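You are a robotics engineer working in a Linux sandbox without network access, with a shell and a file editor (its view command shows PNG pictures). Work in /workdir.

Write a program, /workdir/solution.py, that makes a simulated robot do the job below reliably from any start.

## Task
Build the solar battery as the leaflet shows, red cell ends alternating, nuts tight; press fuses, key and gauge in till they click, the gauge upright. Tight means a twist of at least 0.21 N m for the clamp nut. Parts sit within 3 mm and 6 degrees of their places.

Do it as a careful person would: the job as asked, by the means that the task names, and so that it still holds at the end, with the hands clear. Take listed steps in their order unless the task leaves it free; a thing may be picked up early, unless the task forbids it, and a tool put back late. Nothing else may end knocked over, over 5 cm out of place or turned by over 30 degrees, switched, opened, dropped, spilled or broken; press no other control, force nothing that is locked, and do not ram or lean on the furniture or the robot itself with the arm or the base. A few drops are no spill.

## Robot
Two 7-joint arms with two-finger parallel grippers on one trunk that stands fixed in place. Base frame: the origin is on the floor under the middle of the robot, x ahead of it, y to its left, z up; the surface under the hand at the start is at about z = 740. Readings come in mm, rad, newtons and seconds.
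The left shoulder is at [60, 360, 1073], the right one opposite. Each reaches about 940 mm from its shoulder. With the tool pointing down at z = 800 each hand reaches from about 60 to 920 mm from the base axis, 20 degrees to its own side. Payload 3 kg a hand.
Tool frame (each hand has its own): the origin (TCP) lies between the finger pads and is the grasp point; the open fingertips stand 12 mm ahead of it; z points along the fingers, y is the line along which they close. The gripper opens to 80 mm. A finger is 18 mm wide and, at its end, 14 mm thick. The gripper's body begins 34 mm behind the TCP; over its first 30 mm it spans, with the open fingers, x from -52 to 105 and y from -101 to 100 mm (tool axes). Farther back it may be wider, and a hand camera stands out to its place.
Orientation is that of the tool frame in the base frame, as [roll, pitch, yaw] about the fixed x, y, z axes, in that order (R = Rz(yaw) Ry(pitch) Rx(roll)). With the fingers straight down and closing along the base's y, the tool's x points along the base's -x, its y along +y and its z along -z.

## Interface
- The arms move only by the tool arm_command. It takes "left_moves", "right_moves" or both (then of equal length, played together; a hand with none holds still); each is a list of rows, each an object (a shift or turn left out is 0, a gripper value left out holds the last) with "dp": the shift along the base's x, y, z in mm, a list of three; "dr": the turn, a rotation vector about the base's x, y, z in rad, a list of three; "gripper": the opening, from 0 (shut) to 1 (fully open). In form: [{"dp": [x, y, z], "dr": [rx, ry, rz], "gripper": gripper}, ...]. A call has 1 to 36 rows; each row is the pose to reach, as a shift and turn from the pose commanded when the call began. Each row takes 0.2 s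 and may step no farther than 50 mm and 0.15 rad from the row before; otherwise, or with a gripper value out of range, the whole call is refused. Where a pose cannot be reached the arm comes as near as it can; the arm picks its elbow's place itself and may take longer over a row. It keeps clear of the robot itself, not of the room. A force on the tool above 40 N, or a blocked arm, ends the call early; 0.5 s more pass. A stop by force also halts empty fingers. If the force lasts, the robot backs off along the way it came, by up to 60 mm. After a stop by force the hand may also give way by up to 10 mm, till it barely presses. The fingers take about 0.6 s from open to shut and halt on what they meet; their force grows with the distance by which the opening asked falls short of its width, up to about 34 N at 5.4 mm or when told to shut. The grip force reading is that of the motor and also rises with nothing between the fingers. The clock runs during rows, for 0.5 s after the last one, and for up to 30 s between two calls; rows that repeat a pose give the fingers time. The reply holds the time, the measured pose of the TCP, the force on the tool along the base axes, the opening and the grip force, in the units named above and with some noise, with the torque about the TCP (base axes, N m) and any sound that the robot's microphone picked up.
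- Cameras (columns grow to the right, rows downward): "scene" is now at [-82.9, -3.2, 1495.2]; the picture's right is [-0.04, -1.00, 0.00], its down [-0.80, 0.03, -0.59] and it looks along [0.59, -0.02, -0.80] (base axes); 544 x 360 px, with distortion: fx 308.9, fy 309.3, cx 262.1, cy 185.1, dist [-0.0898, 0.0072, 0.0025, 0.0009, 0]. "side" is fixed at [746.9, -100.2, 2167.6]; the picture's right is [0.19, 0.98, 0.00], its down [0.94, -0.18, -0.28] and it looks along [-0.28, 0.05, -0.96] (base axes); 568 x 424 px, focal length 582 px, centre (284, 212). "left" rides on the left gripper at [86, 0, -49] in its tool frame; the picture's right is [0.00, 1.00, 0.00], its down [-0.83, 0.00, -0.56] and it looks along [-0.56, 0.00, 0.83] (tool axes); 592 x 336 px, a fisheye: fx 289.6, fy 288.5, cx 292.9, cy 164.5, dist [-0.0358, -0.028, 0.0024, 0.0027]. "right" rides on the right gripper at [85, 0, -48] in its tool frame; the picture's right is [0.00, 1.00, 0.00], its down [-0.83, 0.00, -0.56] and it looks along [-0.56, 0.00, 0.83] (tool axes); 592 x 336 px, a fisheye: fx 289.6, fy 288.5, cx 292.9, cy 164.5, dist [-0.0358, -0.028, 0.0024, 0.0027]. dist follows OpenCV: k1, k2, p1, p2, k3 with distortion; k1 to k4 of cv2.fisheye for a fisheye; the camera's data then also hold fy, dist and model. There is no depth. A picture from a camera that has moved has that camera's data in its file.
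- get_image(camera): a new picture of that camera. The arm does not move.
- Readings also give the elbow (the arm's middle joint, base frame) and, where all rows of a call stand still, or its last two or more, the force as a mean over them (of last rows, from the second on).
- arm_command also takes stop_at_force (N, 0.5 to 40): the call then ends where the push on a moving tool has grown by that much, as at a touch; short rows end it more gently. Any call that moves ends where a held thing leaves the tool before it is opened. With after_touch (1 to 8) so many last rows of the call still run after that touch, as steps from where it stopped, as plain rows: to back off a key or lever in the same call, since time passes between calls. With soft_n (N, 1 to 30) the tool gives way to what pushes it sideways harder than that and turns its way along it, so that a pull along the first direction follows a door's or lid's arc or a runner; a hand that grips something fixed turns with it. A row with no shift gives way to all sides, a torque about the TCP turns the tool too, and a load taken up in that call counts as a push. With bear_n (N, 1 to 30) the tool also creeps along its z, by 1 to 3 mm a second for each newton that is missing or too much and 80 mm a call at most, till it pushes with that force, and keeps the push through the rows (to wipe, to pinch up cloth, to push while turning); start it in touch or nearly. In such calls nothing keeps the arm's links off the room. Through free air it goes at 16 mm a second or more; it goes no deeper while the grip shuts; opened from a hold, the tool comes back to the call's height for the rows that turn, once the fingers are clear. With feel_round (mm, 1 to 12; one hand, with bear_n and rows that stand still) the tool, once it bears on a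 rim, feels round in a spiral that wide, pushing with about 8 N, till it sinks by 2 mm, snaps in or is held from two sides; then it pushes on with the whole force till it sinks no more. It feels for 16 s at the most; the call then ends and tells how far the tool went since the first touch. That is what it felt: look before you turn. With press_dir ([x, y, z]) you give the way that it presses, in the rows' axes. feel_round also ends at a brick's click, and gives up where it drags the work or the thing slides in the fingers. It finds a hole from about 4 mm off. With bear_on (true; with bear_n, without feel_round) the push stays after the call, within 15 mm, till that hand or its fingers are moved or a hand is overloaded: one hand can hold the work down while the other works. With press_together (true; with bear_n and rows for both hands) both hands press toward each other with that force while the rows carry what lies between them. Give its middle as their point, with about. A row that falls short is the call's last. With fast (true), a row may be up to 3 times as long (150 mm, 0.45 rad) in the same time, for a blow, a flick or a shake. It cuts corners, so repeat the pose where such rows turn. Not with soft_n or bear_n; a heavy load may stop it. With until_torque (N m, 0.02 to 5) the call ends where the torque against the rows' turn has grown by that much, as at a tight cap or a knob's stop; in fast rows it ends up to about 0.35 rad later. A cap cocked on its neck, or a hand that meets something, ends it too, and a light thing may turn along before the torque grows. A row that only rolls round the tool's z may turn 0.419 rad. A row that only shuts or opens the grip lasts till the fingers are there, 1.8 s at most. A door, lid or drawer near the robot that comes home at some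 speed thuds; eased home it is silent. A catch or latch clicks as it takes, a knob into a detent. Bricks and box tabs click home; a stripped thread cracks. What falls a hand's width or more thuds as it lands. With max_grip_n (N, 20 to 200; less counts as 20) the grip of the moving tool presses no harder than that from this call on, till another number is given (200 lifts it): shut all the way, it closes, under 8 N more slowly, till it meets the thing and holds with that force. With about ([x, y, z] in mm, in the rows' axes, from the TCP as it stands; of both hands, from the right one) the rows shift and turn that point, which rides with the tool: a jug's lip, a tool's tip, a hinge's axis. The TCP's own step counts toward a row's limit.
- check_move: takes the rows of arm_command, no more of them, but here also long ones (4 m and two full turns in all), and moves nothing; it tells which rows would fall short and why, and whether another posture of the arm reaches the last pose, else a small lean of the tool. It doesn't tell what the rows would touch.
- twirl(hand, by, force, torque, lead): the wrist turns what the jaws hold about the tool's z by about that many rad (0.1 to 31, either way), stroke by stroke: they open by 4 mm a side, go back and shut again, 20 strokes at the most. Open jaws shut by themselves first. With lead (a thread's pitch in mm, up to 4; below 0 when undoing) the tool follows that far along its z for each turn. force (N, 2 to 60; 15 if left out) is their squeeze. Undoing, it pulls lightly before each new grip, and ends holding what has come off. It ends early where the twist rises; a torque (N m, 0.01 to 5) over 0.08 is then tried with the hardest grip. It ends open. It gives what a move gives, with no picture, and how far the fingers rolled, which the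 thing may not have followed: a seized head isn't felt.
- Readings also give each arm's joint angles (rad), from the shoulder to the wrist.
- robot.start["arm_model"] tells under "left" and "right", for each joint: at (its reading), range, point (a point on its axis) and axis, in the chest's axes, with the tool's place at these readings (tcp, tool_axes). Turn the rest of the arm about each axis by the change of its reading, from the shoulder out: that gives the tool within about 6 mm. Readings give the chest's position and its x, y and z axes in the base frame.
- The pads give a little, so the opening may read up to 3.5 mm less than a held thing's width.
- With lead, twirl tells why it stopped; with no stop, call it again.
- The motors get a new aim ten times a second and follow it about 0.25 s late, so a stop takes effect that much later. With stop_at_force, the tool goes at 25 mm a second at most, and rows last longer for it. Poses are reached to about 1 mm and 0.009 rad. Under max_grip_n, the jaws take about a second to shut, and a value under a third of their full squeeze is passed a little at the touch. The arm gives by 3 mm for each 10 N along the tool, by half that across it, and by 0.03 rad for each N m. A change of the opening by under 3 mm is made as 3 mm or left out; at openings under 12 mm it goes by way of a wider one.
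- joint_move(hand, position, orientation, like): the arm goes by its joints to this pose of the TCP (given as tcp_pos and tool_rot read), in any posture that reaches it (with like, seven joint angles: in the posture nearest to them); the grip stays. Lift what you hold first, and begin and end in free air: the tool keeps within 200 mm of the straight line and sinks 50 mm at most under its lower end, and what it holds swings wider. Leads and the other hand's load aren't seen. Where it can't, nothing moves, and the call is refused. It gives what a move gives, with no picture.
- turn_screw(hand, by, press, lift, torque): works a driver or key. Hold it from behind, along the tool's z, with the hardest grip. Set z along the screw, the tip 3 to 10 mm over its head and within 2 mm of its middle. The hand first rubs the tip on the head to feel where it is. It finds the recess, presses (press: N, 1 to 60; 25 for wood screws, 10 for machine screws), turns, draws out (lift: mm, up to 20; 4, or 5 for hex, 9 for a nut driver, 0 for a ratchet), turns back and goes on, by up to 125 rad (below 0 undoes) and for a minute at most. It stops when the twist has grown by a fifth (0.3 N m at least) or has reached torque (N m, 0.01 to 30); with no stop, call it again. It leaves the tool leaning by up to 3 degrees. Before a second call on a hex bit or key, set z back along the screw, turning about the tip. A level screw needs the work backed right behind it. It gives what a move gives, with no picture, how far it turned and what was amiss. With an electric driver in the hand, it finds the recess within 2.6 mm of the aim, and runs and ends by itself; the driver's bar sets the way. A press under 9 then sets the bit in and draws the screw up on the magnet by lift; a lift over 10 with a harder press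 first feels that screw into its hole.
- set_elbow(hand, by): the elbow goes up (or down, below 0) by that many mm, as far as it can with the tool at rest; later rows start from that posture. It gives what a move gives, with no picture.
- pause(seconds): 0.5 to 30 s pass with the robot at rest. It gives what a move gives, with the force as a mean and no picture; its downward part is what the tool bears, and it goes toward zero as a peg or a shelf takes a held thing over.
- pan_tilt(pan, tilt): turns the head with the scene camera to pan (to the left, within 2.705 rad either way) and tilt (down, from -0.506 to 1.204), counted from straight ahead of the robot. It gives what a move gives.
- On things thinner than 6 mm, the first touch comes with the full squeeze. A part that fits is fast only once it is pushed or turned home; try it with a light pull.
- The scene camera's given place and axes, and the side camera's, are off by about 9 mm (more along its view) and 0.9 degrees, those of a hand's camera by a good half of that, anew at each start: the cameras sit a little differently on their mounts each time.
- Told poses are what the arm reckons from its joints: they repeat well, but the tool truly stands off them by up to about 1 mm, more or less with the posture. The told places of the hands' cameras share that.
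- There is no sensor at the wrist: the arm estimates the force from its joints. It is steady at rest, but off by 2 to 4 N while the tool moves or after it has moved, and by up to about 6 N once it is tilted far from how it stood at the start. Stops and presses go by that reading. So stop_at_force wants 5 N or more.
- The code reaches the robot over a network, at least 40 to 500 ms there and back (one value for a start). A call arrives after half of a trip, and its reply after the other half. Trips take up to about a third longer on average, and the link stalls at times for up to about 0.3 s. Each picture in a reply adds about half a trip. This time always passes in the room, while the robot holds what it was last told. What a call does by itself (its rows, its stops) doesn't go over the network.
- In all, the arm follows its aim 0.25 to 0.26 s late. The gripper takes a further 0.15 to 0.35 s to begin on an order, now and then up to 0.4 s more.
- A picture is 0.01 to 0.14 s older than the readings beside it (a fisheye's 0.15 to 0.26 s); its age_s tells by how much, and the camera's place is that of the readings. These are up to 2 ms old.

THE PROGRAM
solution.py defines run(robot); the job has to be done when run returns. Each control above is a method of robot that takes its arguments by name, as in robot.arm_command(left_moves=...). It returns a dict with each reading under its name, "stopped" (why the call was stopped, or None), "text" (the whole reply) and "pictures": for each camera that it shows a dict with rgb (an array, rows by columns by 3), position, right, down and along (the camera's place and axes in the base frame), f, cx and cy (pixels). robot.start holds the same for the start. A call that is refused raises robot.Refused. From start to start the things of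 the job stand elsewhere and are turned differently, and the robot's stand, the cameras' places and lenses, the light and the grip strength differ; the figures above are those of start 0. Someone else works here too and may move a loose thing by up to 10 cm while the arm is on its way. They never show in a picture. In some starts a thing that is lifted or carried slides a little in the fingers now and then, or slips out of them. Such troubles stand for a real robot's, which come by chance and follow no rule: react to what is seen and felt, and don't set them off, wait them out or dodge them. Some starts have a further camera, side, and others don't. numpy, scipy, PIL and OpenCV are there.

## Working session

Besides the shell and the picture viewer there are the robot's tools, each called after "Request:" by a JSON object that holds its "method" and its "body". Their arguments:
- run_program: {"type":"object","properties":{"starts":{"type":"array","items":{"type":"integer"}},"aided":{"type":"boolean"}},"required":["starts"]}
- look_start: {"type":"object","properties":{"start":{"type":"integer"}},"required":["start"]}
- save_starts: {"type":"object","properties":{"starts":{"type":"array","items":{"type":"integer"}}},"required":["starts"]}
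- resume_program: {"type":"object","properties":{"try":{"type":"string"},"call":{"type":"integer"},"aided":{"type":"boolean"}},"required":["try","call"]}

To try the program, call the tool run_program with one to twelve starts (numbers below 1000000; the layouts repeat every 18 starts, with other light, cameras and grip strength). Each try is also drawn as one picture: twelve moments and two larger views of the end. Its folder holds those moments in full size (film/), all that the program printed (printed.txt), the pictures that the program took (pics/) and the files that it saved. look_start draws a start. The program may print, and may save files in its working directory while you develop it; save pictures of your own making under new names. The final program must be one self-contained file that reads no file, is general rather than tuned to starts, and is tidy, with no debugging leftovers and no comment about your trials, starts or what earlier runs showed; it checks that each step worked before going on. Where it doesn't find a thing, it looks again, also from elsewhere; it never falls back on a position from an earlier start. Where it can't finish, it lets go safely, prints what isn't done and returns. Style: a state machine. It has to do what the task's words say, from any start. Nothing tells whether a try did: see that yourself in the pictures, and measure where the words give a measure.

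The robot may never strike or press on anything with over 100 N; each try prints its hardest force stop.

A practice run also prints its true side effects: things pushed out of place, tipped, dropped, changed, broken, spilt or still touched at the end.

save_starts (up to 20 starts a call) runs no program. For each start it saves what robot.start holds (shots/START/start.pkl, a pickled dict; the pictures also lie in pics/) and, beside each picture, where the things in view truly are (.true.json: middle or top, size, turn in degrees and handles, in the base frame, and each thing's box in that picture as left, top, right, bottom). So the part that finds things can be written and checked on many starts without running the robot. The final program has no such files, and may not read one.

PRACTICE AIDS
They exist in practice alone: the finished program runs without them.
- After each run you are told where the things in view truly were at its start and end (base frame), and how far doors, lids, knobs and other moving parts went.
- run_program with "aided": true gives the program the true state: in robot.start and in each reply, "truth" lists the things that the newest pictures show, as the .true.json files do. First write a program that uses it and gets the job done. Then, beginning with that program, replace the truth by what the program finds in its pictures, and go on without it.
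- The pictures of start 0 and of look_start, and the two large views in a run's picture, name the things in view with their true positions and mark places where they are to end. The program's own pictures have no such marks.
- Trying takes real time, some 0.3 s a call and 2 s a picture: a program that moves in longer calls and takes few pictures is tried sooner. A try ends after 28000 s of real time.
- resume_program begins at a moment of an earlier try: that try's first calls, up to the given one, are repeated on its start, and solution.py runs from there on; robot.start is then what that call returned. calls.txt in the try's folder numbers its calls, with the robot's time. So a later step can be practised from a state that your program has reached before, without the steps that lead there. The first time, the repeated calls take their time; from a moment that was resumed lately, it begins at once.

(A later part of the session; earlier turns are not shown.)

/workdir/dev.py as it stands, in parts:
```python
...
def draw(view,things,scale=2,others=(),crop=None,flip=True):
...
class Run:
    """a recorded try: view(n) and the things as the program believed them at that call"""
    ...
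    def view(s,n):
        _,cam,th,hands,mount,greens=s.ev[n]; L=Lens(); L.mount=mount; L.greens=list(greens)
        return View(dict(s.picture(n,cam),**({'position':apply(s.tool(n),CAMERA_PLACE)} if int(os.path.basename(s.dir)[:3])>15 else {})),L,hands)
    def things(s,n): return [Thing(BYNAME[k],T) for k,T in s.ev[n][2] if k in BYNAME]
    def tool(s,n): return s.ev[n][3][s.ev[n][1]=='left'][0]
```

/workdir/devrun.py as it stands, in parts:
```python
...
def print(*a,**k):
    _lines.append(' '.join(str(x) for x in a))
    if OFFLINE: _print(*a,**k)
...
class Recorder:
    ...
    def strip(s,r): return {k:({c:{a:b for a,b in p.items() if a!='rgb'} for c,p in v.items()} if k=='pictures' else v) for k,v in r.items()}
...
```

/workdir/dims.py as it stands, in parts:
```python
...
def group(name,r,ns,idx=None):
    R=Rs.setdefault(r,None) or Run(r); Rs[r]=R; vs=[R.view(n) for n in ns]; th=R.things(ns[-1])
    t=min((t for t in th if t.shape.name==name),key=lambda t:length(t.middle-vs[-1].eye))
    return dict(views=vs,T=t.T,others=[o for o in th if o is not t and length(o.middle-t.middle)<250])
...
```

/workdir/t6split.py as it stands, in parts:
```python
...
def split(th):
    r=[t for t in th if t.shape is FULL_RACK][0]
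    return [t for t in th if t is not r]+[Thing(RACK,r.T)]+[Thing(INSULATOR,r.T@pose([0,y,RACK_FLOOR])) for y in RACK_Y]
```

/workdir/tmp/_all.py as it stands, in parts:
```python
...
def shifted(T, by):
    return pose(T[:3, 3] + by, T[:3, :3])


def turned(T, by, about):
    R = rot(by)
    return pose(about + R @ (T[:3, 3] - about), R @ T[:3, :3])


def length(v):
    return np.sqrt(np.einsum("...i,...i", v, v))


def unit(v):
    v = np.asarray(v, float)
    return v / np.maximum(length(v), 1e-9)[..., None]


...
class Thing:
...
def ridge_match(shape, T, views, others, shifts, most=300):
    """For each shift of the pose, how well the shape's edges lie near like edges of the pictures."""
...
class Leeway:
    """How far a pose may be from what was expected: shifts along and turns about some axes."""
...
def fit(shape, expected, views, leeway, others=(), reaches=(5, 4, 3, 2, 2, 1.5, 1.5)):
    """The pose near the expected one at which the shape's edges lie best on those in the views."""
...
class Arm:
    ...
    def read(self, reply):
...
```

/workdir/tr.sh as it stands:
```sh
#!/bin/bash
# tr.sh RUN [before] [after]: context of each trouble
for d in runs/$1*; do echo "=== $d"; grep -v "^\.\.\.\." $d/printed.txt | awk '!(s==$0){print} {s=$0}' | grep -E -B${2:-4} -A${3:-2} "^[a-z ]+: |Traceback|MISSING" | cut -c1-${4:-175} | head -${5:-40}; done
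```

View /workdir/tmp/a.png

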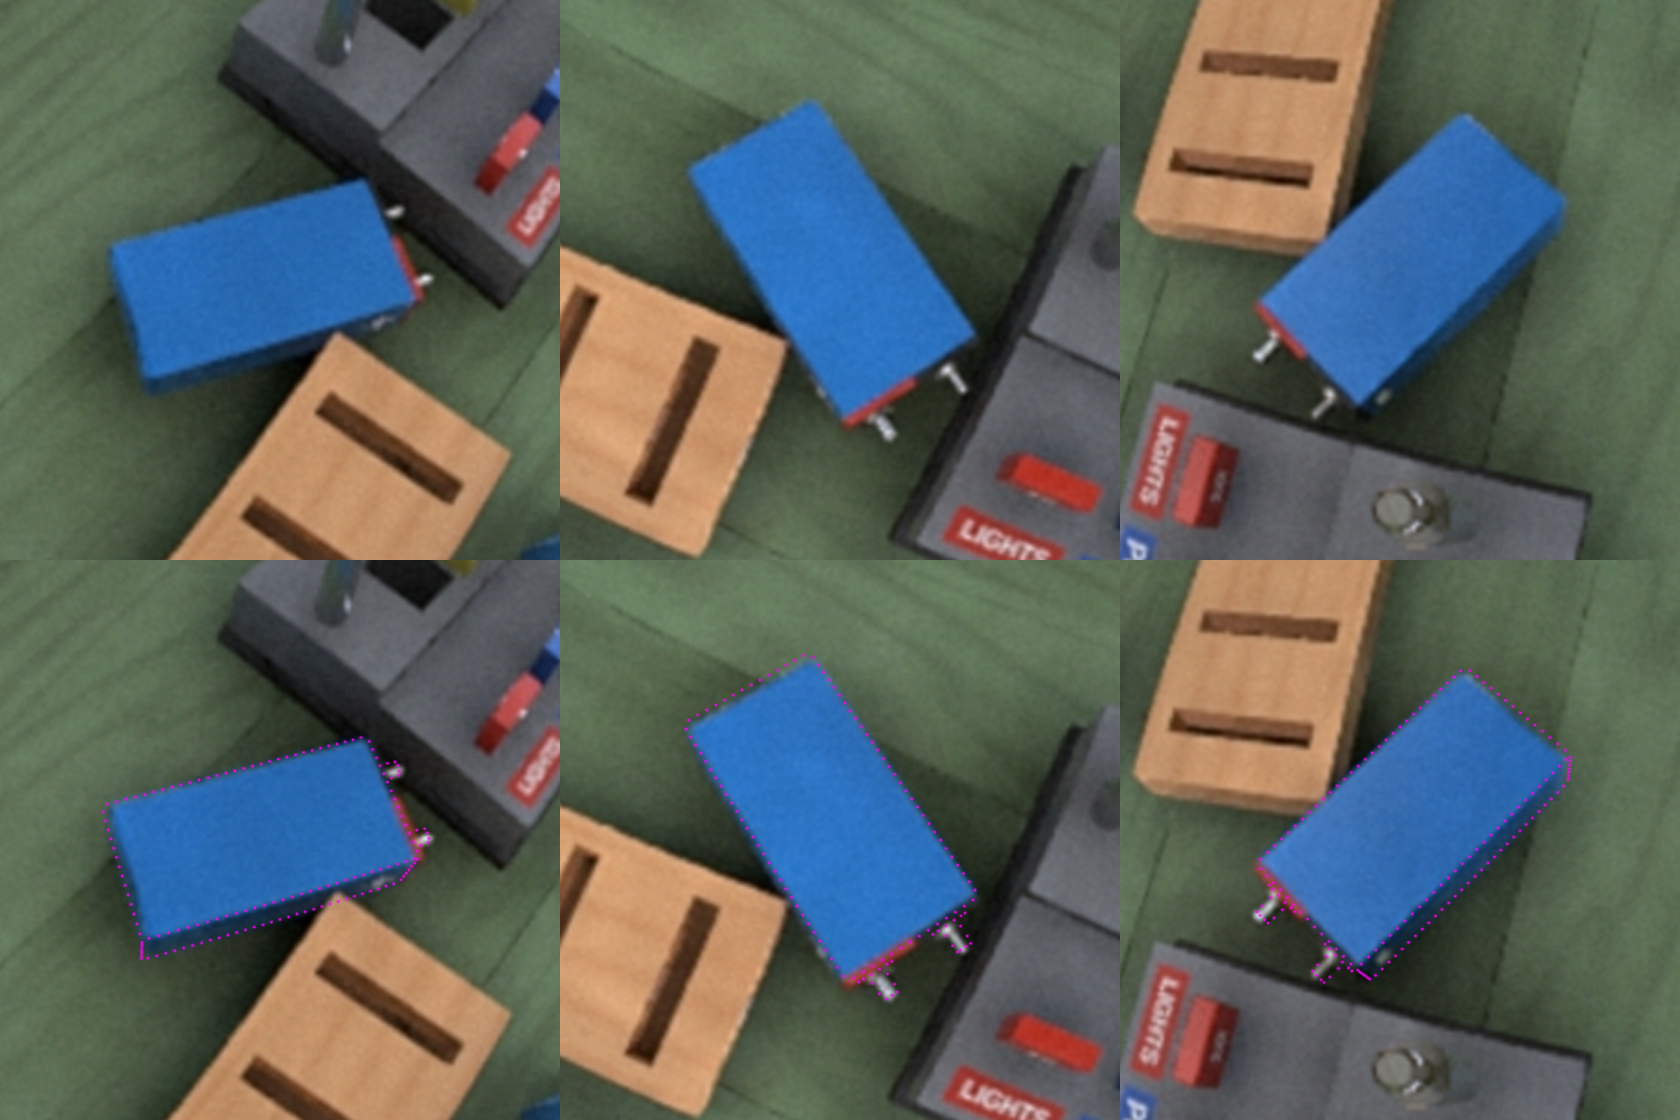

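```bash
cd /workdir && ./tr.sh 017_start45 6 22 170 90
```

```text
=== runs/017_start45
@286 cell at [524. 212. 798.] left w52 p[ 0. -1. 98.] z[ 0.    0.3  -0.96] to [520.  66. 748.] yaw -1.6 cpu 55
    sight 288 [-0.5  0.1 -0.5] [-0.   0.3  1. ] 0.84 
    sight 290 [-0.3 -0.3  0.1] [ 0.   0.3 -0.1] 0.8 
    sight 293 [-0.1  0.  -0.4] [ 0.1 -0.4 -0.4] 0.81 
    in hand 295 [-0.   0.3  0. ] slid [-0.   0.1] 0.1 0.14 0.8 0.01 
      [296] arm_command: stopped in row 6 (left hand): the held thing left the tool
cell: the left arm was stopped: stopped in row 6 (left hand): the held thing left the tool; the commanded pose is now the measured one
    FOUND cell [549. 305. 766.] up [-1.  0.  0.] 0.74
@305 cell at [599.  82. 798.] left w52 p[ 0. -1. 99.] z[ 0.    0.43 -0.9 ] to [520.  66. 748.] yaw -1.6 cpu 65
    sight 307 [ 0.   0.  -0.1] [-0.  -0.2  0.3] 0.86 
    sight 309 [ 0.4  0.4 -0.8] [ 0.  -0.2 -0.1] 0.84 
    sight 312 [0.1 0.1 0.3] [-0.1 -0.  -0.1] 0.85 
    in hand 314 [-0.2  0.4 -0. ] slid [-0.1  0.2] 0.1 0.24 0.84 0.01 
    in hand 317 [0. 0. 0.] slid [-0.2  0.2] 0.2 0.29 0.79 0.01 
    case [0.01 0.1  0.71] 0.71 195
    in hand 319 [ 0. -0.  0.] slid [-0.2  0.2] 0.1 0.29 0.77 0.01 
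    case [0.07 0.1  0.8 ] 0.62 434
    sunk [ 0.56  0.02 -1.03] [-0.2 -1.6 -2.3]
    case [ 0.13 -0.    0.48] 0.67 433
    check [ 0.63  0.07 -0.75] [ 0.1 -0.3  0.3] 0.74
@325 cell at [608. -76. 798.] left w52 p[-0.  1. 98.] z[ 0.   -0.3  -0.96] to [520.  22. 748.] yaw -1.6 cpu 68
    sight 327 [-0.6 -0.3 -0.5] [ 0.   0.2 -0.1] 0.77 
    sight 329 [-0.3 -0.1  0.1] [ 0.1  0.4 -0.1] 0.75 
    sight 332 [-0.  -0.1 -0.3] [ 0.1 -0.1  0.2] 0.73 
    in hand 334 [-0.2  0.4 -0. ] slid [ 0.1 -0.1] -0.0 0.14 0.72 0.01 
    in hand 337 [ 0.   0.1 -0. ] slid [ 0.1 -0.1] 0.1 0.14 0.72 0.01 
    case [-0.08 -0.26  0.44] 0.84 194
    in hand 339 [0.1 0.  0. ] slid [0.  0.1] 0.3 0.23 0.64 0.0 
    case [-0.01 -0.1   0.32] 0.68 439
--
    sunk [-0.12  0.56 -0.84] [1.3 1.  0.3]
    case [ 0.13 -0.04  0.29] 0.56 502
    check [-0.04  0.55 -0.92] [ 0.2 -0.2 -0.2] 0.6
    follow [-0.03  0.11 -0.1  -0.    0.   -0.  ] [0.75, 0.14, 0.17, 0.74]
    case [0.13 0.03 0.02] 0.59 1601
    check [-0.03  0.2  -0.32] [ 0.6 -0.2 -0.1] 0.58
cell: it is the wrong way round
    FOUND cell [520. -65. 805.] up [0.   0.01 1.  ] 0.78
@419 cell at [520. -65. 805.] right w52 p[-0.  1. 98.] z[ 0.   -0.3  -0.96] to [ 321. -220.  740.] yaw 0.8 cpu 92
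    sight 421 [-0.2  0.1  0.6] [ 0.   0.  -0.3] 0.76 
    sight 423 [-0.2  0.  -0.7] [-0.3  0.1  0.1] 0.77 
    sight 426 [-0.1 -0.1  0.1] [-0.1  0.1  0.2] 0.76 
    in hand 428 [-0.2  0.1 -0. ] slid [-1.9 -0.6] -2.7 2.23 0.41 -0.07 
    in hand 431 [-0.3  0.1 -0. ] slid [ 0.  -0.1] -0.1 0.16 0.75 0.0 
    sight 438 [ 0.2 -0.  -1. ] [-0.   0.4  0. ] 0.74 
@438 cell at [ 320. -221.  798.] right w52 p[ 0.  0. 97.] z[ 0.   -0.15 -0.99] to [520. -66. 748.] yaw 1.6 cpu 93
    sight 441 [-1.3 -1.3 -1.1] [-0.3  0.2  0.8] 0.86 
    sight 443 [ 0.  -0.1  0.7] [-0.1  0.2 -0.9] 0.85 
    sight 446 [ 0.  -0.   0.3] [-0.2  0.1 -0.1] 0.78 
    in hand 448 [-0.2 -0.1 -0. ] slid [-0.  -0.9] -0.1 0.88 0.74 -0.01 
    in hand 451 [-0.1  0.  -0. ] slid [ 0.  -0.9] 0.1 0.85 0.69 0.06 
    case [0.37 0.05 0.65] 0.75 242
    in hand 453 [ 0.   0.1 -0. ] slid [ 0.1 -0.8] 0.2 0.81 0.65 0.02 
    case [0.18 0.04 0.45] 0.61 530
    sunk [ 0.25  0.56 -0.78] [ 1.   2.3 -3.1]
    case [-0.11 -0.06  0.53] 0.56 535
    check [ 0.26  0.04 -0.71] [-0.4  0.1  0.2] 0.74
@459 link at [ 441. -490.  749.] right w15 p[ 0.  0. 17.] z[ 0.  0. -1.] to [535.  44. 855.] yaw 1.6 cpu 96
    sight 461 [-0.3  0.4  1. ] [ 0.1 -0.  -0.1] 0.86 
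--
    sight 568 [-0.2 -0.1  0.2] [-0.  -0.  -0.1] 0.95 
    sight 570 [ 0.4 -0.2 -0.1] [ 0.  -0.3 -0.1] 0.9 
    sight 573 [ 0.  -0.1 -0.1] [ 0.  -0.3  0. ] 0.92 
    in hand 575 [-0.1  0.5 -0. ] slid [ 0.  -0.1] 0.0 0.12 0.85 0.04 
    in hand 578 [-0.1  0.1 -0. ] slid [ 0.  -0.1] -0.1 0.17 0.9 0.02 
      [579] arm_command: stopped in row 3 (left hand): the held thing left the tool
pressure plate: the left arm was stopped: stopped in row 3 (left hand): the held thing left the tool; the commanded pose is now the measured one
    FOUND pressure plate [561. 360. 746.] up [-0.  0.  1.] 0.89
@587 pressure plate at [561. 360. 746.] left w54 p[ 0.  0. 14.] z[ 0.  0. -1.] to [520.   0. 875.] yaw -1.6 cpu 109
    sight 589 [-0.2  0.4  0. ] [ 0.1 -0.  -0.1] 0.95 
    sight 591 [-0.3 -0.   0. ] [-0.   0.3 -0. ] 0.91 
    sight 594 [-0.   0.  -0.1] [ 0.1  0.2 -0. ] 0.93 
    in hand 596 [-0.1  0.5 -0. ] slid [-0.  -0.1] -0.0 0.16 0.76 0.1 
    in hand 600 [ 0. -0. -0.] slid [0. 3.] -0.0 3.03 0.32 0.54 SLID
    case [0. 0. 0.] 0.0 0
    in hand 602 [ 0. -0. -0.] slid [ 0.1 -0. ] -0.0 0.06 0.84 -0.0 
    case [-0.56 -0.16  0.26] 0.35 165
    sunk [ 0.86 -0.57  0.71] [-0.2 -2.1 -0.2]
    case [-0.28 -0.37  0.44] 0.76 202
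    check [ 0.23 -0.25  0.62] [-0.1 -2.6 -0.3] 0.89
@608 nut at [ 409. -312.  748.] right w30 p[ 0.  0. 17.] z[ 0.  0. -1.] to [520. 110. 887.] yaw -0.0 cpu 111
    sight 611 [-0.1 -0.1  0. ] [ 0.  -0.1 -0. ] 0.82 
    sight 613 [ 0.1 -0.1  0. ] [0.  0.1 0. ] 0.83 
    sight 616 [ 0.3 -0.1 -0.5] [-0.  -0.2 -0. ] 0.73 
    in hand 618 [0.1 0.  0. ] slid [-0.  0.] -0.2 0.08 0.73 0.01 
    in hand 621 [-0.3 -0.1 -0. ] slid [-0.1 -0. ] 0.2 0.07 0.86 0.01 
    case [ 0.61 -0.11 -0.67] 0.68 177
    in hand 623 [ 0.2 -0.   0. ] slid [-0.1  0.2] 0.1 0.21 0.81 0.01 
    case [ 0.38 -0.   -0.75] 0.69 350
```

```bash
cd /workdir && ./tr.sh 017_start49 16 30 170 60;  ./tr.sh 017_start50 14 22 170 70
```

```text
=== runs/017_start49
    sight 86 [-0.  -0.3 -0.3] [-0.1  0.1 -0.2] 0.85 
    sight 89 [ 0.3 -0.1 -0.3] [-0.2 -0.1 -0.1] 0.8 
    in hand 91 [-0.2  0.2 -0. ] slid [ 0.1 -0.1] 0.2 0.13 0.77 0.01 
    in hand 95 [-0.2 -0.1 -0. ] slid [ 0.  -0.1] -0.3 0.09 0.75 0.01 
    sight 97 [-1.1 -0.4  1.1] [-0.3 -0.6 -0.3] 0.83 
    sight 99 [-0.  -0.  -1.1] [-0.3  1.3 -0.4] 0.87 
    sight 102 [-0.1 -0.1  0. ] [-0.5  0.2 -0.6] 0.82 
    in hand 106 [0.1 0.1 0. ] slid [-2.  -2.4] -8.5 3.58 0.45 0.29 SLID
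    in hand 111 [-0.  -0.1 -0. ] slid [0.9 1.3] 5.8 2.01 0.64 0.06 
    case [ 0.73 -0.17  0.13] 0.8 500
    in hand 113 [ 0.  0. -0.] slid [1.  1.2] 5.8 1.96 0.62 0.07 
    case [ 0.83 -0.2   0.41] 0.73 876
    sunk [ 0.01 -0.29 12.71] [0.4 0.6 0.9]
      [116] arm_command: the left went: [0.8, -2.7, -6.4] | stopped in row 3 (left hand): it sank and bears again, or is held from two sides
    felt [ 1.01 -3.29  6.11] [-0.2 -0.1  1.3]
    pressed [ 0.91 -2.89  4.21] [-2.3  1.7  6.9]
blue fuse: it does not click
    in hand 123 [-0.  -0.2 -0. ] slid [1.4 1.5] 8.0 2.68 0.67 0.13 
    sight 130 [0. 0. 0.] [0. 0. 0.] 0.11 NOT
    FOUND blue fuse [ 435. -252.  744.] up [-1. -0. -0.] 0.87
@137 blue fuse at [ 435. -252.  744.] left w29 p[-11.   0.  17.] z[0.96 0.   0.3 ] > w9 p[ 0.  0. 30.] z[ 0.  0. -1.] to [439.  52. 760.] yaw 1.6 cpu 34
    sight 140 [ 0.9 -0.8 -0.1] [-0.   0.  -0.8] 0.85 
    sight 142 [0.1 0.5 0.8] [ 0.2 -0.   0.2] 0.8 
    sight 145 [ 0.  -0.1 -0.1] [-0.1  0.1 -0. ] 0.74 
    in hand 147 [-0.1  0.2 -0. ] slid [-0.1  0. ] -0.3 0.08 0.7 0.01 
    in hand 151 [0.1 0.1 0. ] slid [0.1 0.1] 0.3 0.11 0.65 0.01 
    sight 153 [-2.1  0.4  1.3] [-0.4 -0.5 -0. ] 0.87 
    sight 155 [ 0.7  0.4 -1. ] [ 0.8 -0.5  0.6] 0.82 
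    sight 158 [ 0.4  0.1 -1. ] [-0.3  0.3 -0.2] 0.74 
    in hand 162 [-0.   0.4 -0. ] slid [-0.1 -0.1] -0.6 0.25 0.69 0.04 
    in hand 165 [-0.  0. -0.] slid [-0.  -0.6] 0.9 0.61 0.73 0.12 
    case [-1.25  1.5  -0.59] 0.73 411
    in hand 167 [-0.   0.1 -0. ] slid [ 0.7 -1.1] 2.5 1.37 0.72 0.06 
    case [-1.19  1.43 -0.22] 0.7 747
    sunk [0.26 0.62 5.03] [-1.   0.5  0.7]
      [170] arm_command: heard: snap
    pressed [ 0.46  0.72 -0.87] [-0.8 -0.4  8.1]
    case [-1.08  1.62 -0.21] 0.64 642
    check [ 0.37  0.91 -0.32] [-0.4 -0.3 -0.7] 0.82
@175 yellow fuse at [ 298. -231.  744.] left w29 p[-10.   0.  12.] z[0.99 0.   0.15] > w9 p[ 0.  0. 30.] z[ 0.  0. -1.] to [439.   6. 760.] yaw 1.6 cpu 36
    sight 180 [ 1.  -1.3  0.5] [-0. -0. -0.] 0.87 
    sight 182 [-0.3  0.1 -0.3] [-0.2  0.1 -0. ] 0.71 
    sight 185 [0.2 0.2 0.2] [ 0.1  0.1 -0.4] 0.65 
    in hand 187 [-0.2  0.4 -0. ] slid [-0.1 -0. ] 0.1 0.08 0.57 0.03 
    in hand 191 [ 0.1 -0.   0. ] slid [0.1 0. ] 0.5 0.17 0.73 0.02 
    sight 193 [-2.3  0.1  0.6] [-0.5 -0.2  0.1] 0.9 
    sight 195 [ 0.6 -0.2 -1.1] [-0.8 -0.3 -0.1] 0.83 
=== runs/017_start50
@42 red fuse at [ 517. -328.  744.] right w29 p[-11.   0.  14.] z[0.96 0.   0.3 ] > w9 p[ 0. -1. 33.] z[ 0.    0.43 -0.9 ] to [541. 197. 760.] yaw -1.6 cpu 26
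    sight 44 [0.6 0.4 0.4] [ 0.1 -0.  -1.1] 0.84 
    sight 46 [0. 0. 0.] [0. 0. 0.] 0.38 NOT
red fuse: the red fuse is not where it was
    FOUND red fuse [ 611. -331.  745.] up [-1.  0. -0.] 0.76
@53 red fuse at [ 611. -331.  745.] right w29 p[-12.   0.  17.] z[0.9  0.   0.43] > w9 p[-0.  1. 33.] z[ 0.   -0.43 -0.9 ] to [541. 197. 760.] yaw -1.6 cpu 29
    sight 55 [-0.5  0.4  0.5] [ 0.2 -0.  -0.3] 0.85 
    sight 57 [ 0.3  0.3 -0.4] [0.3 0.1 0.4] 0.78 
    sight 60 [ 0.  -0.4  0.4] [-0.4  0.   0.1] 0.7 
    in hand 62 [-0.2 -0.1 -0. ] slid [-0.1 -0.2] -0.4 0.26 0.61 0.0 
    in hand 66 [-0.  -0.1 -0. ] slid [-0.  0.] -0.1 0.06 0.58 0.0 
    sight 69 [ 0.1 -0.3 -0.1] [ 0.  -0.2 -0. ] 0.87 
    sight 71 [ 0.5  0.2 -0.1] [ 0.9 -0.4 -0.2] 0.86 
    sight 74 [ 1.4 -0.1  1.9] [-0.8 -1.4  0.2] 0.86 
    in hand 78 [-0.  -0.1 -0. ] slid [-2.3  0.3] -8.6 2.96 0.55 0.03 
    in hand 83 [0.  0.1 0. ] slid [-2.1 -0.6] -8.5 2.83 0.54 0.15 SLID
    case [-0.27  0.49  0.85] 0.75 369
    in hand 85 [0.1 0.1 0. ] slid [-0.2  0.2] 0.2 0.31 0.69 0.0 
    case [-0.21  0.59  0.71] 0.68 575
    sunk [-0.14 -0.51  5.89] [-0.1 -1.3  0.6]
    pressed [-0.04 -0.41  2.29] [-0.2 -2.8  4.7]
red fuse: it does not click
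    in hand 93 [-0.1  0.1 -0. ] slid [-4.3  3.5] -5.7 5.66 0.7 -0.1 
    sight 100 [0. 0. 0.] [0. 0. 0.] 0.05 NOT
    FOUND red fuse [ 384. -119.  744.] up [-1.  0. -0.] 0.82
@107 red fuse at [ 384. -119.  744.] left w29 p[-11.   0.  11.] z[0.96 0.   0.3 ] > w9 p[ 0. -1. 33.] z[-0.    0.43 -0.9 ] to [541. 197. 760.] yaw 1.6 cpu 34
    sight 110 [-1.1  0.5 -1.3] [-0.  -0.2  0.5] 0.86 
    sight 112 [ 0.7 -0.   1.1] [-0.1  0.1 -0.1] 0.85 
    sight 115 [ 0.7 -0.1  0.5] [-0.  -0.2 -0.3] 0.75 
    in hand 117 [-0.1  0.2 -0. ] slid [-0.1  0. ] -0.4 0.17 0.66 0.01 
    in hand 120 [-0.1 -0.2 -0. ] slid [-1.3  0.4] -0.7 1.34 0.43 0.09 
    sight 122 [0.1 0.2 0.2] [ 0.8  0.4 -0.3] 0.8 
    sight 124 [-0.4 -0.5  0.5] [-0.7 -0.3 -0.2] 0.8 
    sight 127 [-0.5 -0.4  0.5] [-0.9  0.1  0. ] 0.81 
    in hand 131 [-0.1 -0.2 -0. ] slid [-0.1 -0.1] -0.4 0.17 0.81 0.02 
    in hand 136 [ 0.1 -0.1  0. ] slid [1.1 0.4] 2.8 1.26 0.8 -0.02 
    follow [-0.68  0.28  0.23  0.   -0.    0.  ] [0.81, 0.82, 0.14]
    in hand 145 [0.1 0.  0. ] slid [-0.8 -0. ] -2.4 0.92 0.8 0.01 
    case [ 0.19  0.67 -0.07] 0.78 250
    in hand 147 [-0.  -0.1  0. ] slid [-0.8 -0.1] -2.3 0.96 0.8 0.01 
    case [0.36 0.64 0.18] 0.78 494
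    sunk [ 0.07 -0.33  9.91] [-2.  -1.2 -0.1]
      [150] arm_command: the right went: [0.0, 0.2, -2.7] | stopped in row 3 (right hand): it sank and bears again, or is held from two sides
    felt [ 0.17 -0.03  4.71] [-2.3 -1.5  0. ]
```

```bash
cd /workdir && export OMP_NUM_THREADS=1 OPENBLAS_NUM_THREADS=1 && cat > t22.py <<'E'
from dev import *
note=lambda *a:None
def both(part,tool,view):
    shape, closing = part.shape, tool[:3, 1]
    firm = fit(shape, part.T, [view], Leeway((0.3, 1, 0.05), (0.002, 0.002, 0.002), tool[:3, :3]), (), (3, 2, 1.5, 1.5))
    fall = unit(closing * closing[2] - Z)
    shifts = np.outer(np.arange(-2, 12.1), fall)
    poses = [turned(firm, closing * turn, tool[:3, 3]) for turn in np.arange(-3, 4) * 0.05]
    scores = np.array([ridge_match(shape, T, [view], (), shifts) for T in poses])
    turn, shift = np.unravel_index(scores.argmax(), scores.shape)
    leeway = Leeway((0.5, 1, 2), (0.002, 0.05, 0.002), np.array([np.cross(closing, fall), closing, fall]).T)
    return firm,fit(shape, shifted(poses[turn], shifts[shift]), [view], leeway, (), (3, 2, 1.5, 1.5))
def held(R,n):
    T=R.tool(n); return min((t for t in R.things(n) if t.shape.grips),key=lambda t:length(t.middle-T[:3,3]))
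if __name__=='__main__':
    cols=[]
    for a in sys.argv[1:]:
        run,n=a.split(':'); n=int(n); R=Run(run); v=R.view(n); p=held(R,n); f,s=both(p,R.tool(n),v)
        cols.append(np.vstack([draw(v,x,4,crop=(p.middle,170)) for x in ([],[Thing(p.shape,f)],[Thing(p.shape,s)])]))
    cv2.imwrite('tmp/a.png',np.hstack(cols)[...,::-1])
E
python3 t22.py 017_start49:106 017_start49:111 017_start50:78 017_start50:83 017_start50:131
```

```text
(no output)
```

View /workdir/tmp/a.png

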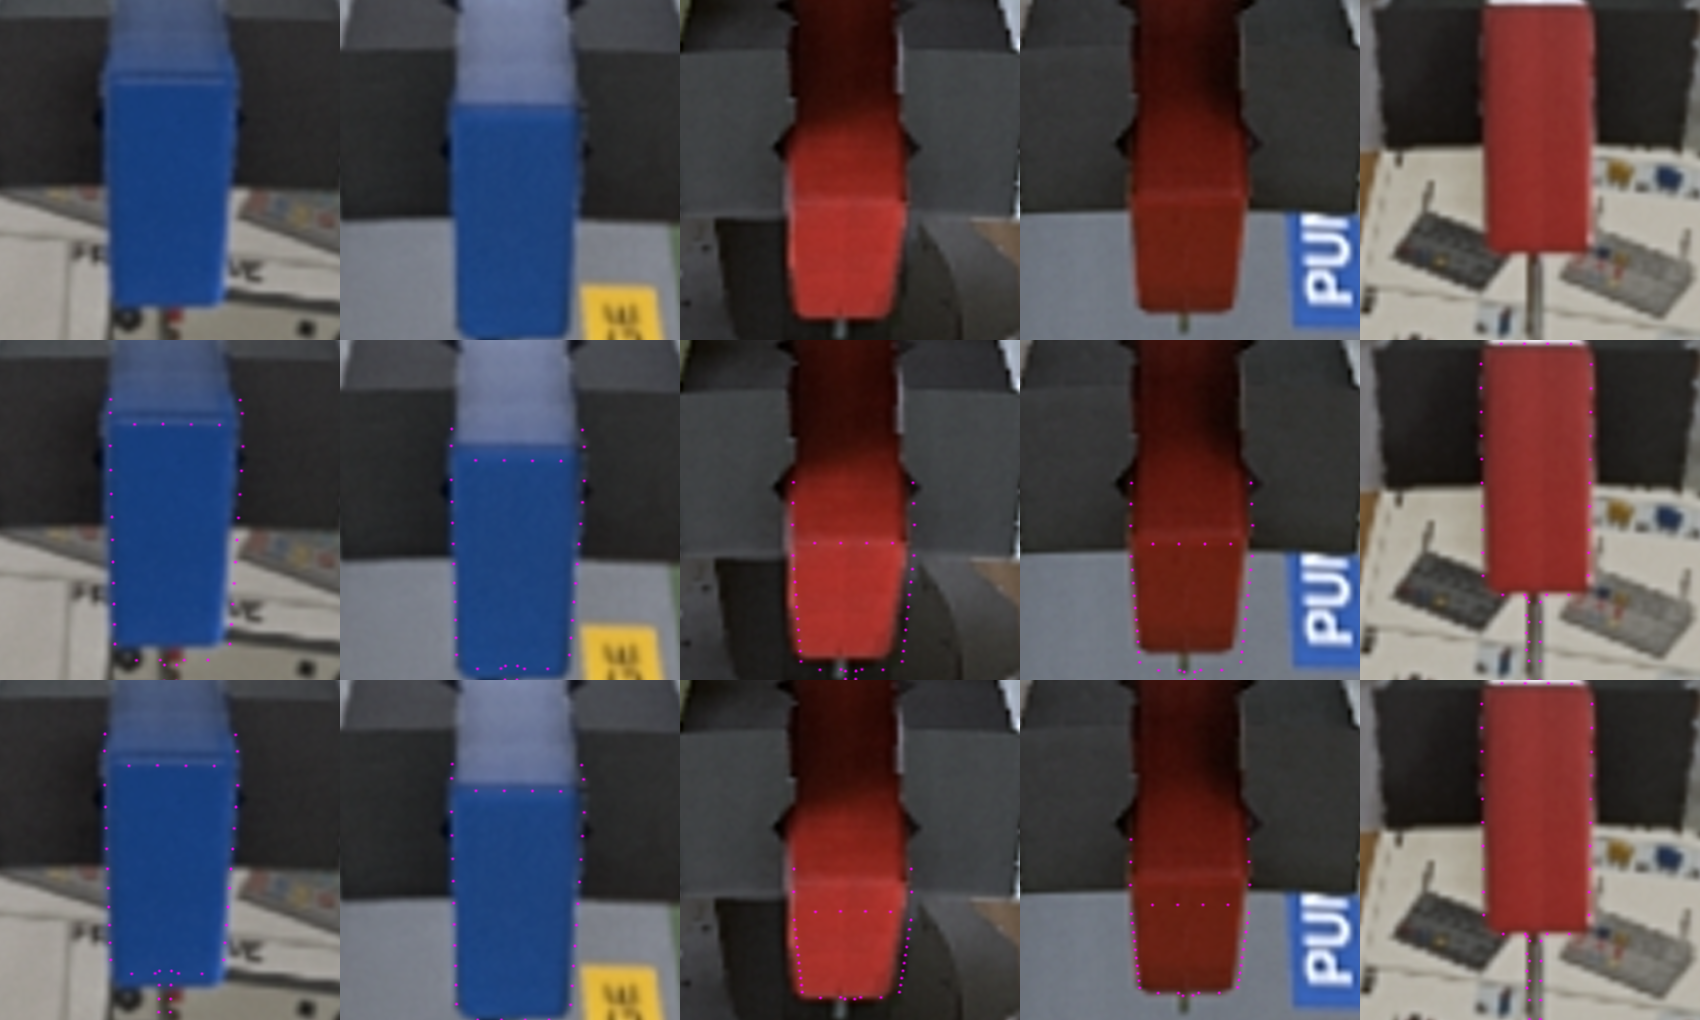

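```bash
cd /workdir && python3 - <<'E'
import re,glob
for f in sorted(glob.glob('runs/01[67]*/printed.txt')):
    cur=''
    L=open(f).read().split('\n')
    for i,l in enumerate(L):
        if l.startswith('@'): cur=re.match(r'@\d+ (.*?) at',l).group(1)
        m=re.match(r'\s+in hand (\d+) \[.*?\] slid \[(.*?)\] (\S+) (\S+) (\S+) (\S+)',l)
        if m and float(m[4])>2 and float(m[6])>0.1:
            nxt=[x.strip()[:48] for x in L[i+1:i+12] if re.match(r'\s+(sunk|pressed|check)',x)][:2]
            print(f[5:16],cur[:10],m[1],m[2],'turn',m[3],'way',m[4],'q',m[5],'gain',m[6],'S'*('SLID' in l),nxt[-1:] )
E
```

```text
016_start20 red fuse 50  0.9 -3.8 turn 7.9 way 4.0 q 0.44 gain 0.21 S ['sunk [ 1.1   0.03 10.56] [-1.3 -2.1  0. ]']
016_start21 yellow fus 147 -1.6  1.3 turn -4.0 way 2.09 q 0.51 gain 0.16  ['pressed [0.65 0.86 0.73] [ 0.1  0.4 11.1]']
016_start22 yellow fus 143 0.3 5.9 turn -2.4 way 5.92 q 0.33 gain 0.38 S ['pressed [ 1.07  0.7  -0.75] [-1.  -3.6 12. ]']
016_start22 pressure p 171 1.3 3.7 turn -0.1 way 3.87 q 0.27 gain 0.6 S []
016_start22 pressure p 549 0.1 5.3 turn 0.0 way 5.29 q 0.35 gain 0.55 S []
016_start22 nut 595 0.4 3.7 turn 1.3 way 3.74 q 0.25 gain 0.47 S ['sunk [-0.22 -0.4  13.48] [-0.2 -0.9  1.6]']
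016_start23 gauge 398 -1. -2. turn -2.3 way 2.26 q 0.52 gain 0.13  []
016_start23 gauge 416 -0. -2. turn -0.0 way 2.04 q 0.48 gain 0.19  []
016_start26 red fuse 56 -2.5  0.8 turn -0.6 way 2.63 q 0.54 gain 0.21 S ['sunk [ 0.05 -0.48  9.71] [ 0.7  0.3 -0.6]']
016_start26 red fuse 67 -2.4  1.  turn -4.5 way 2.67 q 0.66 gain 0.17 S ['pressed [ 0.65 -1.78 -1.69] [-0.9 -0.7  3.9]']
016_start29 key 247 -1.6  1.9 turn -4.5 way 2.4 q 0.61 gain 0.14  ['pressed [ 0.17 -0.28  1.55] [-2.4 -3.1  8.9]']
016_start29 gauge 268  0. -2. turn 0.5 way 2.02 q 0.47 gain 0.22  ['pressed [ 1.61 -0.08 -2.7 ] [1.5 0.7 8.4]']
016_start29 gauge 274  0. -2. turn 0.4 way 2.02 q 0.48 gain 0.23  ['pressed [ 1.61 -0.08 -2.7 ] [1.5 0.7 8.4]']
016_start31 insulating 270  1.7 -1.2 turn 2.5 way 2.25 q 0.32 gain 0.12  ['check [-0.19 -0.5   0.47] [-1.1 -0.6 -0.3] 0.77']
016_start31 red termin 482  0.7 -2.5 turn 1.6 way 2.66 q 0.6 gain 0.15 S ['check [ 0.75 -0.15  0.15] [-0.5 -1.8  0. ] 0.73']
016_start32 key 202  0.4 -2.3 turn 5.1 way 2.63 q 0.4 gain 0.15 S []
016_start33 gauge 217 -0. -2. turn 0.3 way 2.1 q 0.41 gain 0.24  ['pressed [ 0.61 -1.52 -3.06] [0.4 0.8 9.7]']
016_start34 blue fuse 97  6.1 -0.6 turn 3.5 way 6.12 q 0.3 gain 0.36 S ['sunk [ 0.08 -0.8   9.25] [ 0.4 -1.  -0.3]']
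016_start35 red fuse 55 -2.3  1.  turn 0.1 way 2.54 q 0.42 gain 0.26 S ['sunk [0.33 0.27 9.94] [ 1.2  0.4 -0.1]']
016_start35 red termin 406  0.6 -2.3 turn 1.0 way 2.41 q 0.56 gain 0.15  []
016_start35 red termin 504  0.7 -2.1 turn 2.3 way 2.32 q 0.46 gain 0.12  []
016_start35 red termin 507  0.7 -2.3 turn 1.5 way 2.46 q 0.55 gain 0.12  []
016_start35 red termin 542  0.  -2.1 turn 0.8 way 2.1 q 0.49 gain 0.15  []
016_start36 red fuse 55 -2.2  0.4 turn -0.5 way 2.26 q 0.5 gain 0.21  ['pressed [ 0.8  -0.31 -0.81] [1.3 0.4 2.9]']
016_start36 red fuse 71 -2.2  0.8 turn -4.7 way 2.4 q 0.53 gain 0.19  ['pressed [ 0.8  -0.31 -0.81] [1.3 0.4 2.9]']
017_start38 key 231 -1.6  1.8 turn -5.6 way 2.4 q 0.64 gain 0.13  ['pressed [0.21 1.84 3.33] [-2.8  2.9 10. ]']
017_start42 red fuse 66 -1.9  0.3 turn -5.8 way 2.26 q 0.43 gain 0.2  ['pressed [ 0.45 -2.46 -2.77] [-2.3  1.   5.2]']
017_start42 insulating 279 -3.4  4.7 turn -8.7 way 6.85 q 0.42 gain 0.11  ['check [-1.24 -0.24  0.42] [-0.   0.2 -0.3] 0.85']
017_start44 red fuse 73 -2.8  1.7 turn -4.7 way 3.41 q 0.63 gain 0.12  ['pressed [ 0.82 -0.79  0.58] [1.5 0.2 2.8]']
017_start44 yellow fus 185  0. -2. turn -0.2 way 2.07 q 0.29 gain 0.35  []
017_start44 yellow fus 248 -0.8  2.  turn -0.9 way 2.14 q 0.7 gain 0.16  ['pressed [ 0.92 -1.97  2.27] [-3.9 -1.6 10.6]']
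017_start44 key 284 -1.7  2.6 turn -5.7 way 3.06 q 0.32 gain 0.14 S ['pressed [0.36 1.07 2.29] [-1.7  3.6  6.7]']
017_start44 key 290  2.2 -2.3 turn 5.0 way 3.09 q 0.52 gain 0.21 S ['pressed [0.36 1.07 2.29] [-1.7  3.6  6.7]']
017_start44 link 510 0.  2.4 turn 0.6 way 2.42 q 0.53 gain 0.27  ['pressed [0.61 0.1  4.71] [-0.8 -2.1  5.4]']
017_start44 link 512 0.  2.3 turn 1.3 way 2.35 q 0.56 gain 0.19  ['pressed [0.61 0.1  4.71] [-0.8 -2.1  5.4]']
017_start45 yellow fus 148 0.7 4.1 turn 3.2 way 4.22 q 0.6 gain 0.18 S ['pressed [ 0.68 -0.05 -0.2 ] [-2.3  0.6  6.7]']
017_start45 pressure p 600 0. 3. turn -0.0 way 3.03 q 0.32 gain 0.54 S ['check [ 0.23 -0.25  0.62] [-0.1 -2.6 -0.3] 0.89']
017_start48 blue fuse 96 -2.1  0.3 turn -0.1 way 2.15 q 0.45 gain 0.28  ['sunk [ 0.32 -0.49  4.95] [ 1.3 -2.7 -0.7]']
017_start48 yellow fus 149 0.7 2.2 turn 2.8 way 2.36 q 0.56 gain 0.13  ['pressed [-0.29  0.94  2.64] [-1.5 -1.2 11.2]']
017_start48 link 452 0.1 7.2 turn 1.0 way 7.22 q 0.41 gain 0.37 S ['check [0.23 0.02 1.55] [ 0.9 -0.  -0.4] 0.81']
017_start49 blue fuse 106 -2.  -2.4 turn -8.5 way 3.58 q 0.45 gain 0.29 S ['pressed [ 0.91 -2.89  4.21] [-2.3  1.7  6.9]']
017_start49 blue fuse 123 1.4 1.5 turn 8.0 way 2.68 q 0.67 gain 0.13  []
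017_start49 link 509  1.5 -2.1 turn 2.3 way 2.62 q 0.64 gain 0.11  ['check [0.01 0.01 2.41] [-0.1 -0.3 -0.1] 0.77']
017_start50 red fuse 83 -2.1 -0.6 turn -8.5 way 2.83 q 0.54 gain 0.15 S ['pressed [-0.04 -0.41  2.29] [-0.2 -2.8  4.7]']
017_start53 black term 508 0.1 5.8 turn -0.4 way 5.81 q 0.42 gain 0.36 S ['check [0.21 0.54 0.66] [-0.6  0.5 -0. ] 0.77']
```

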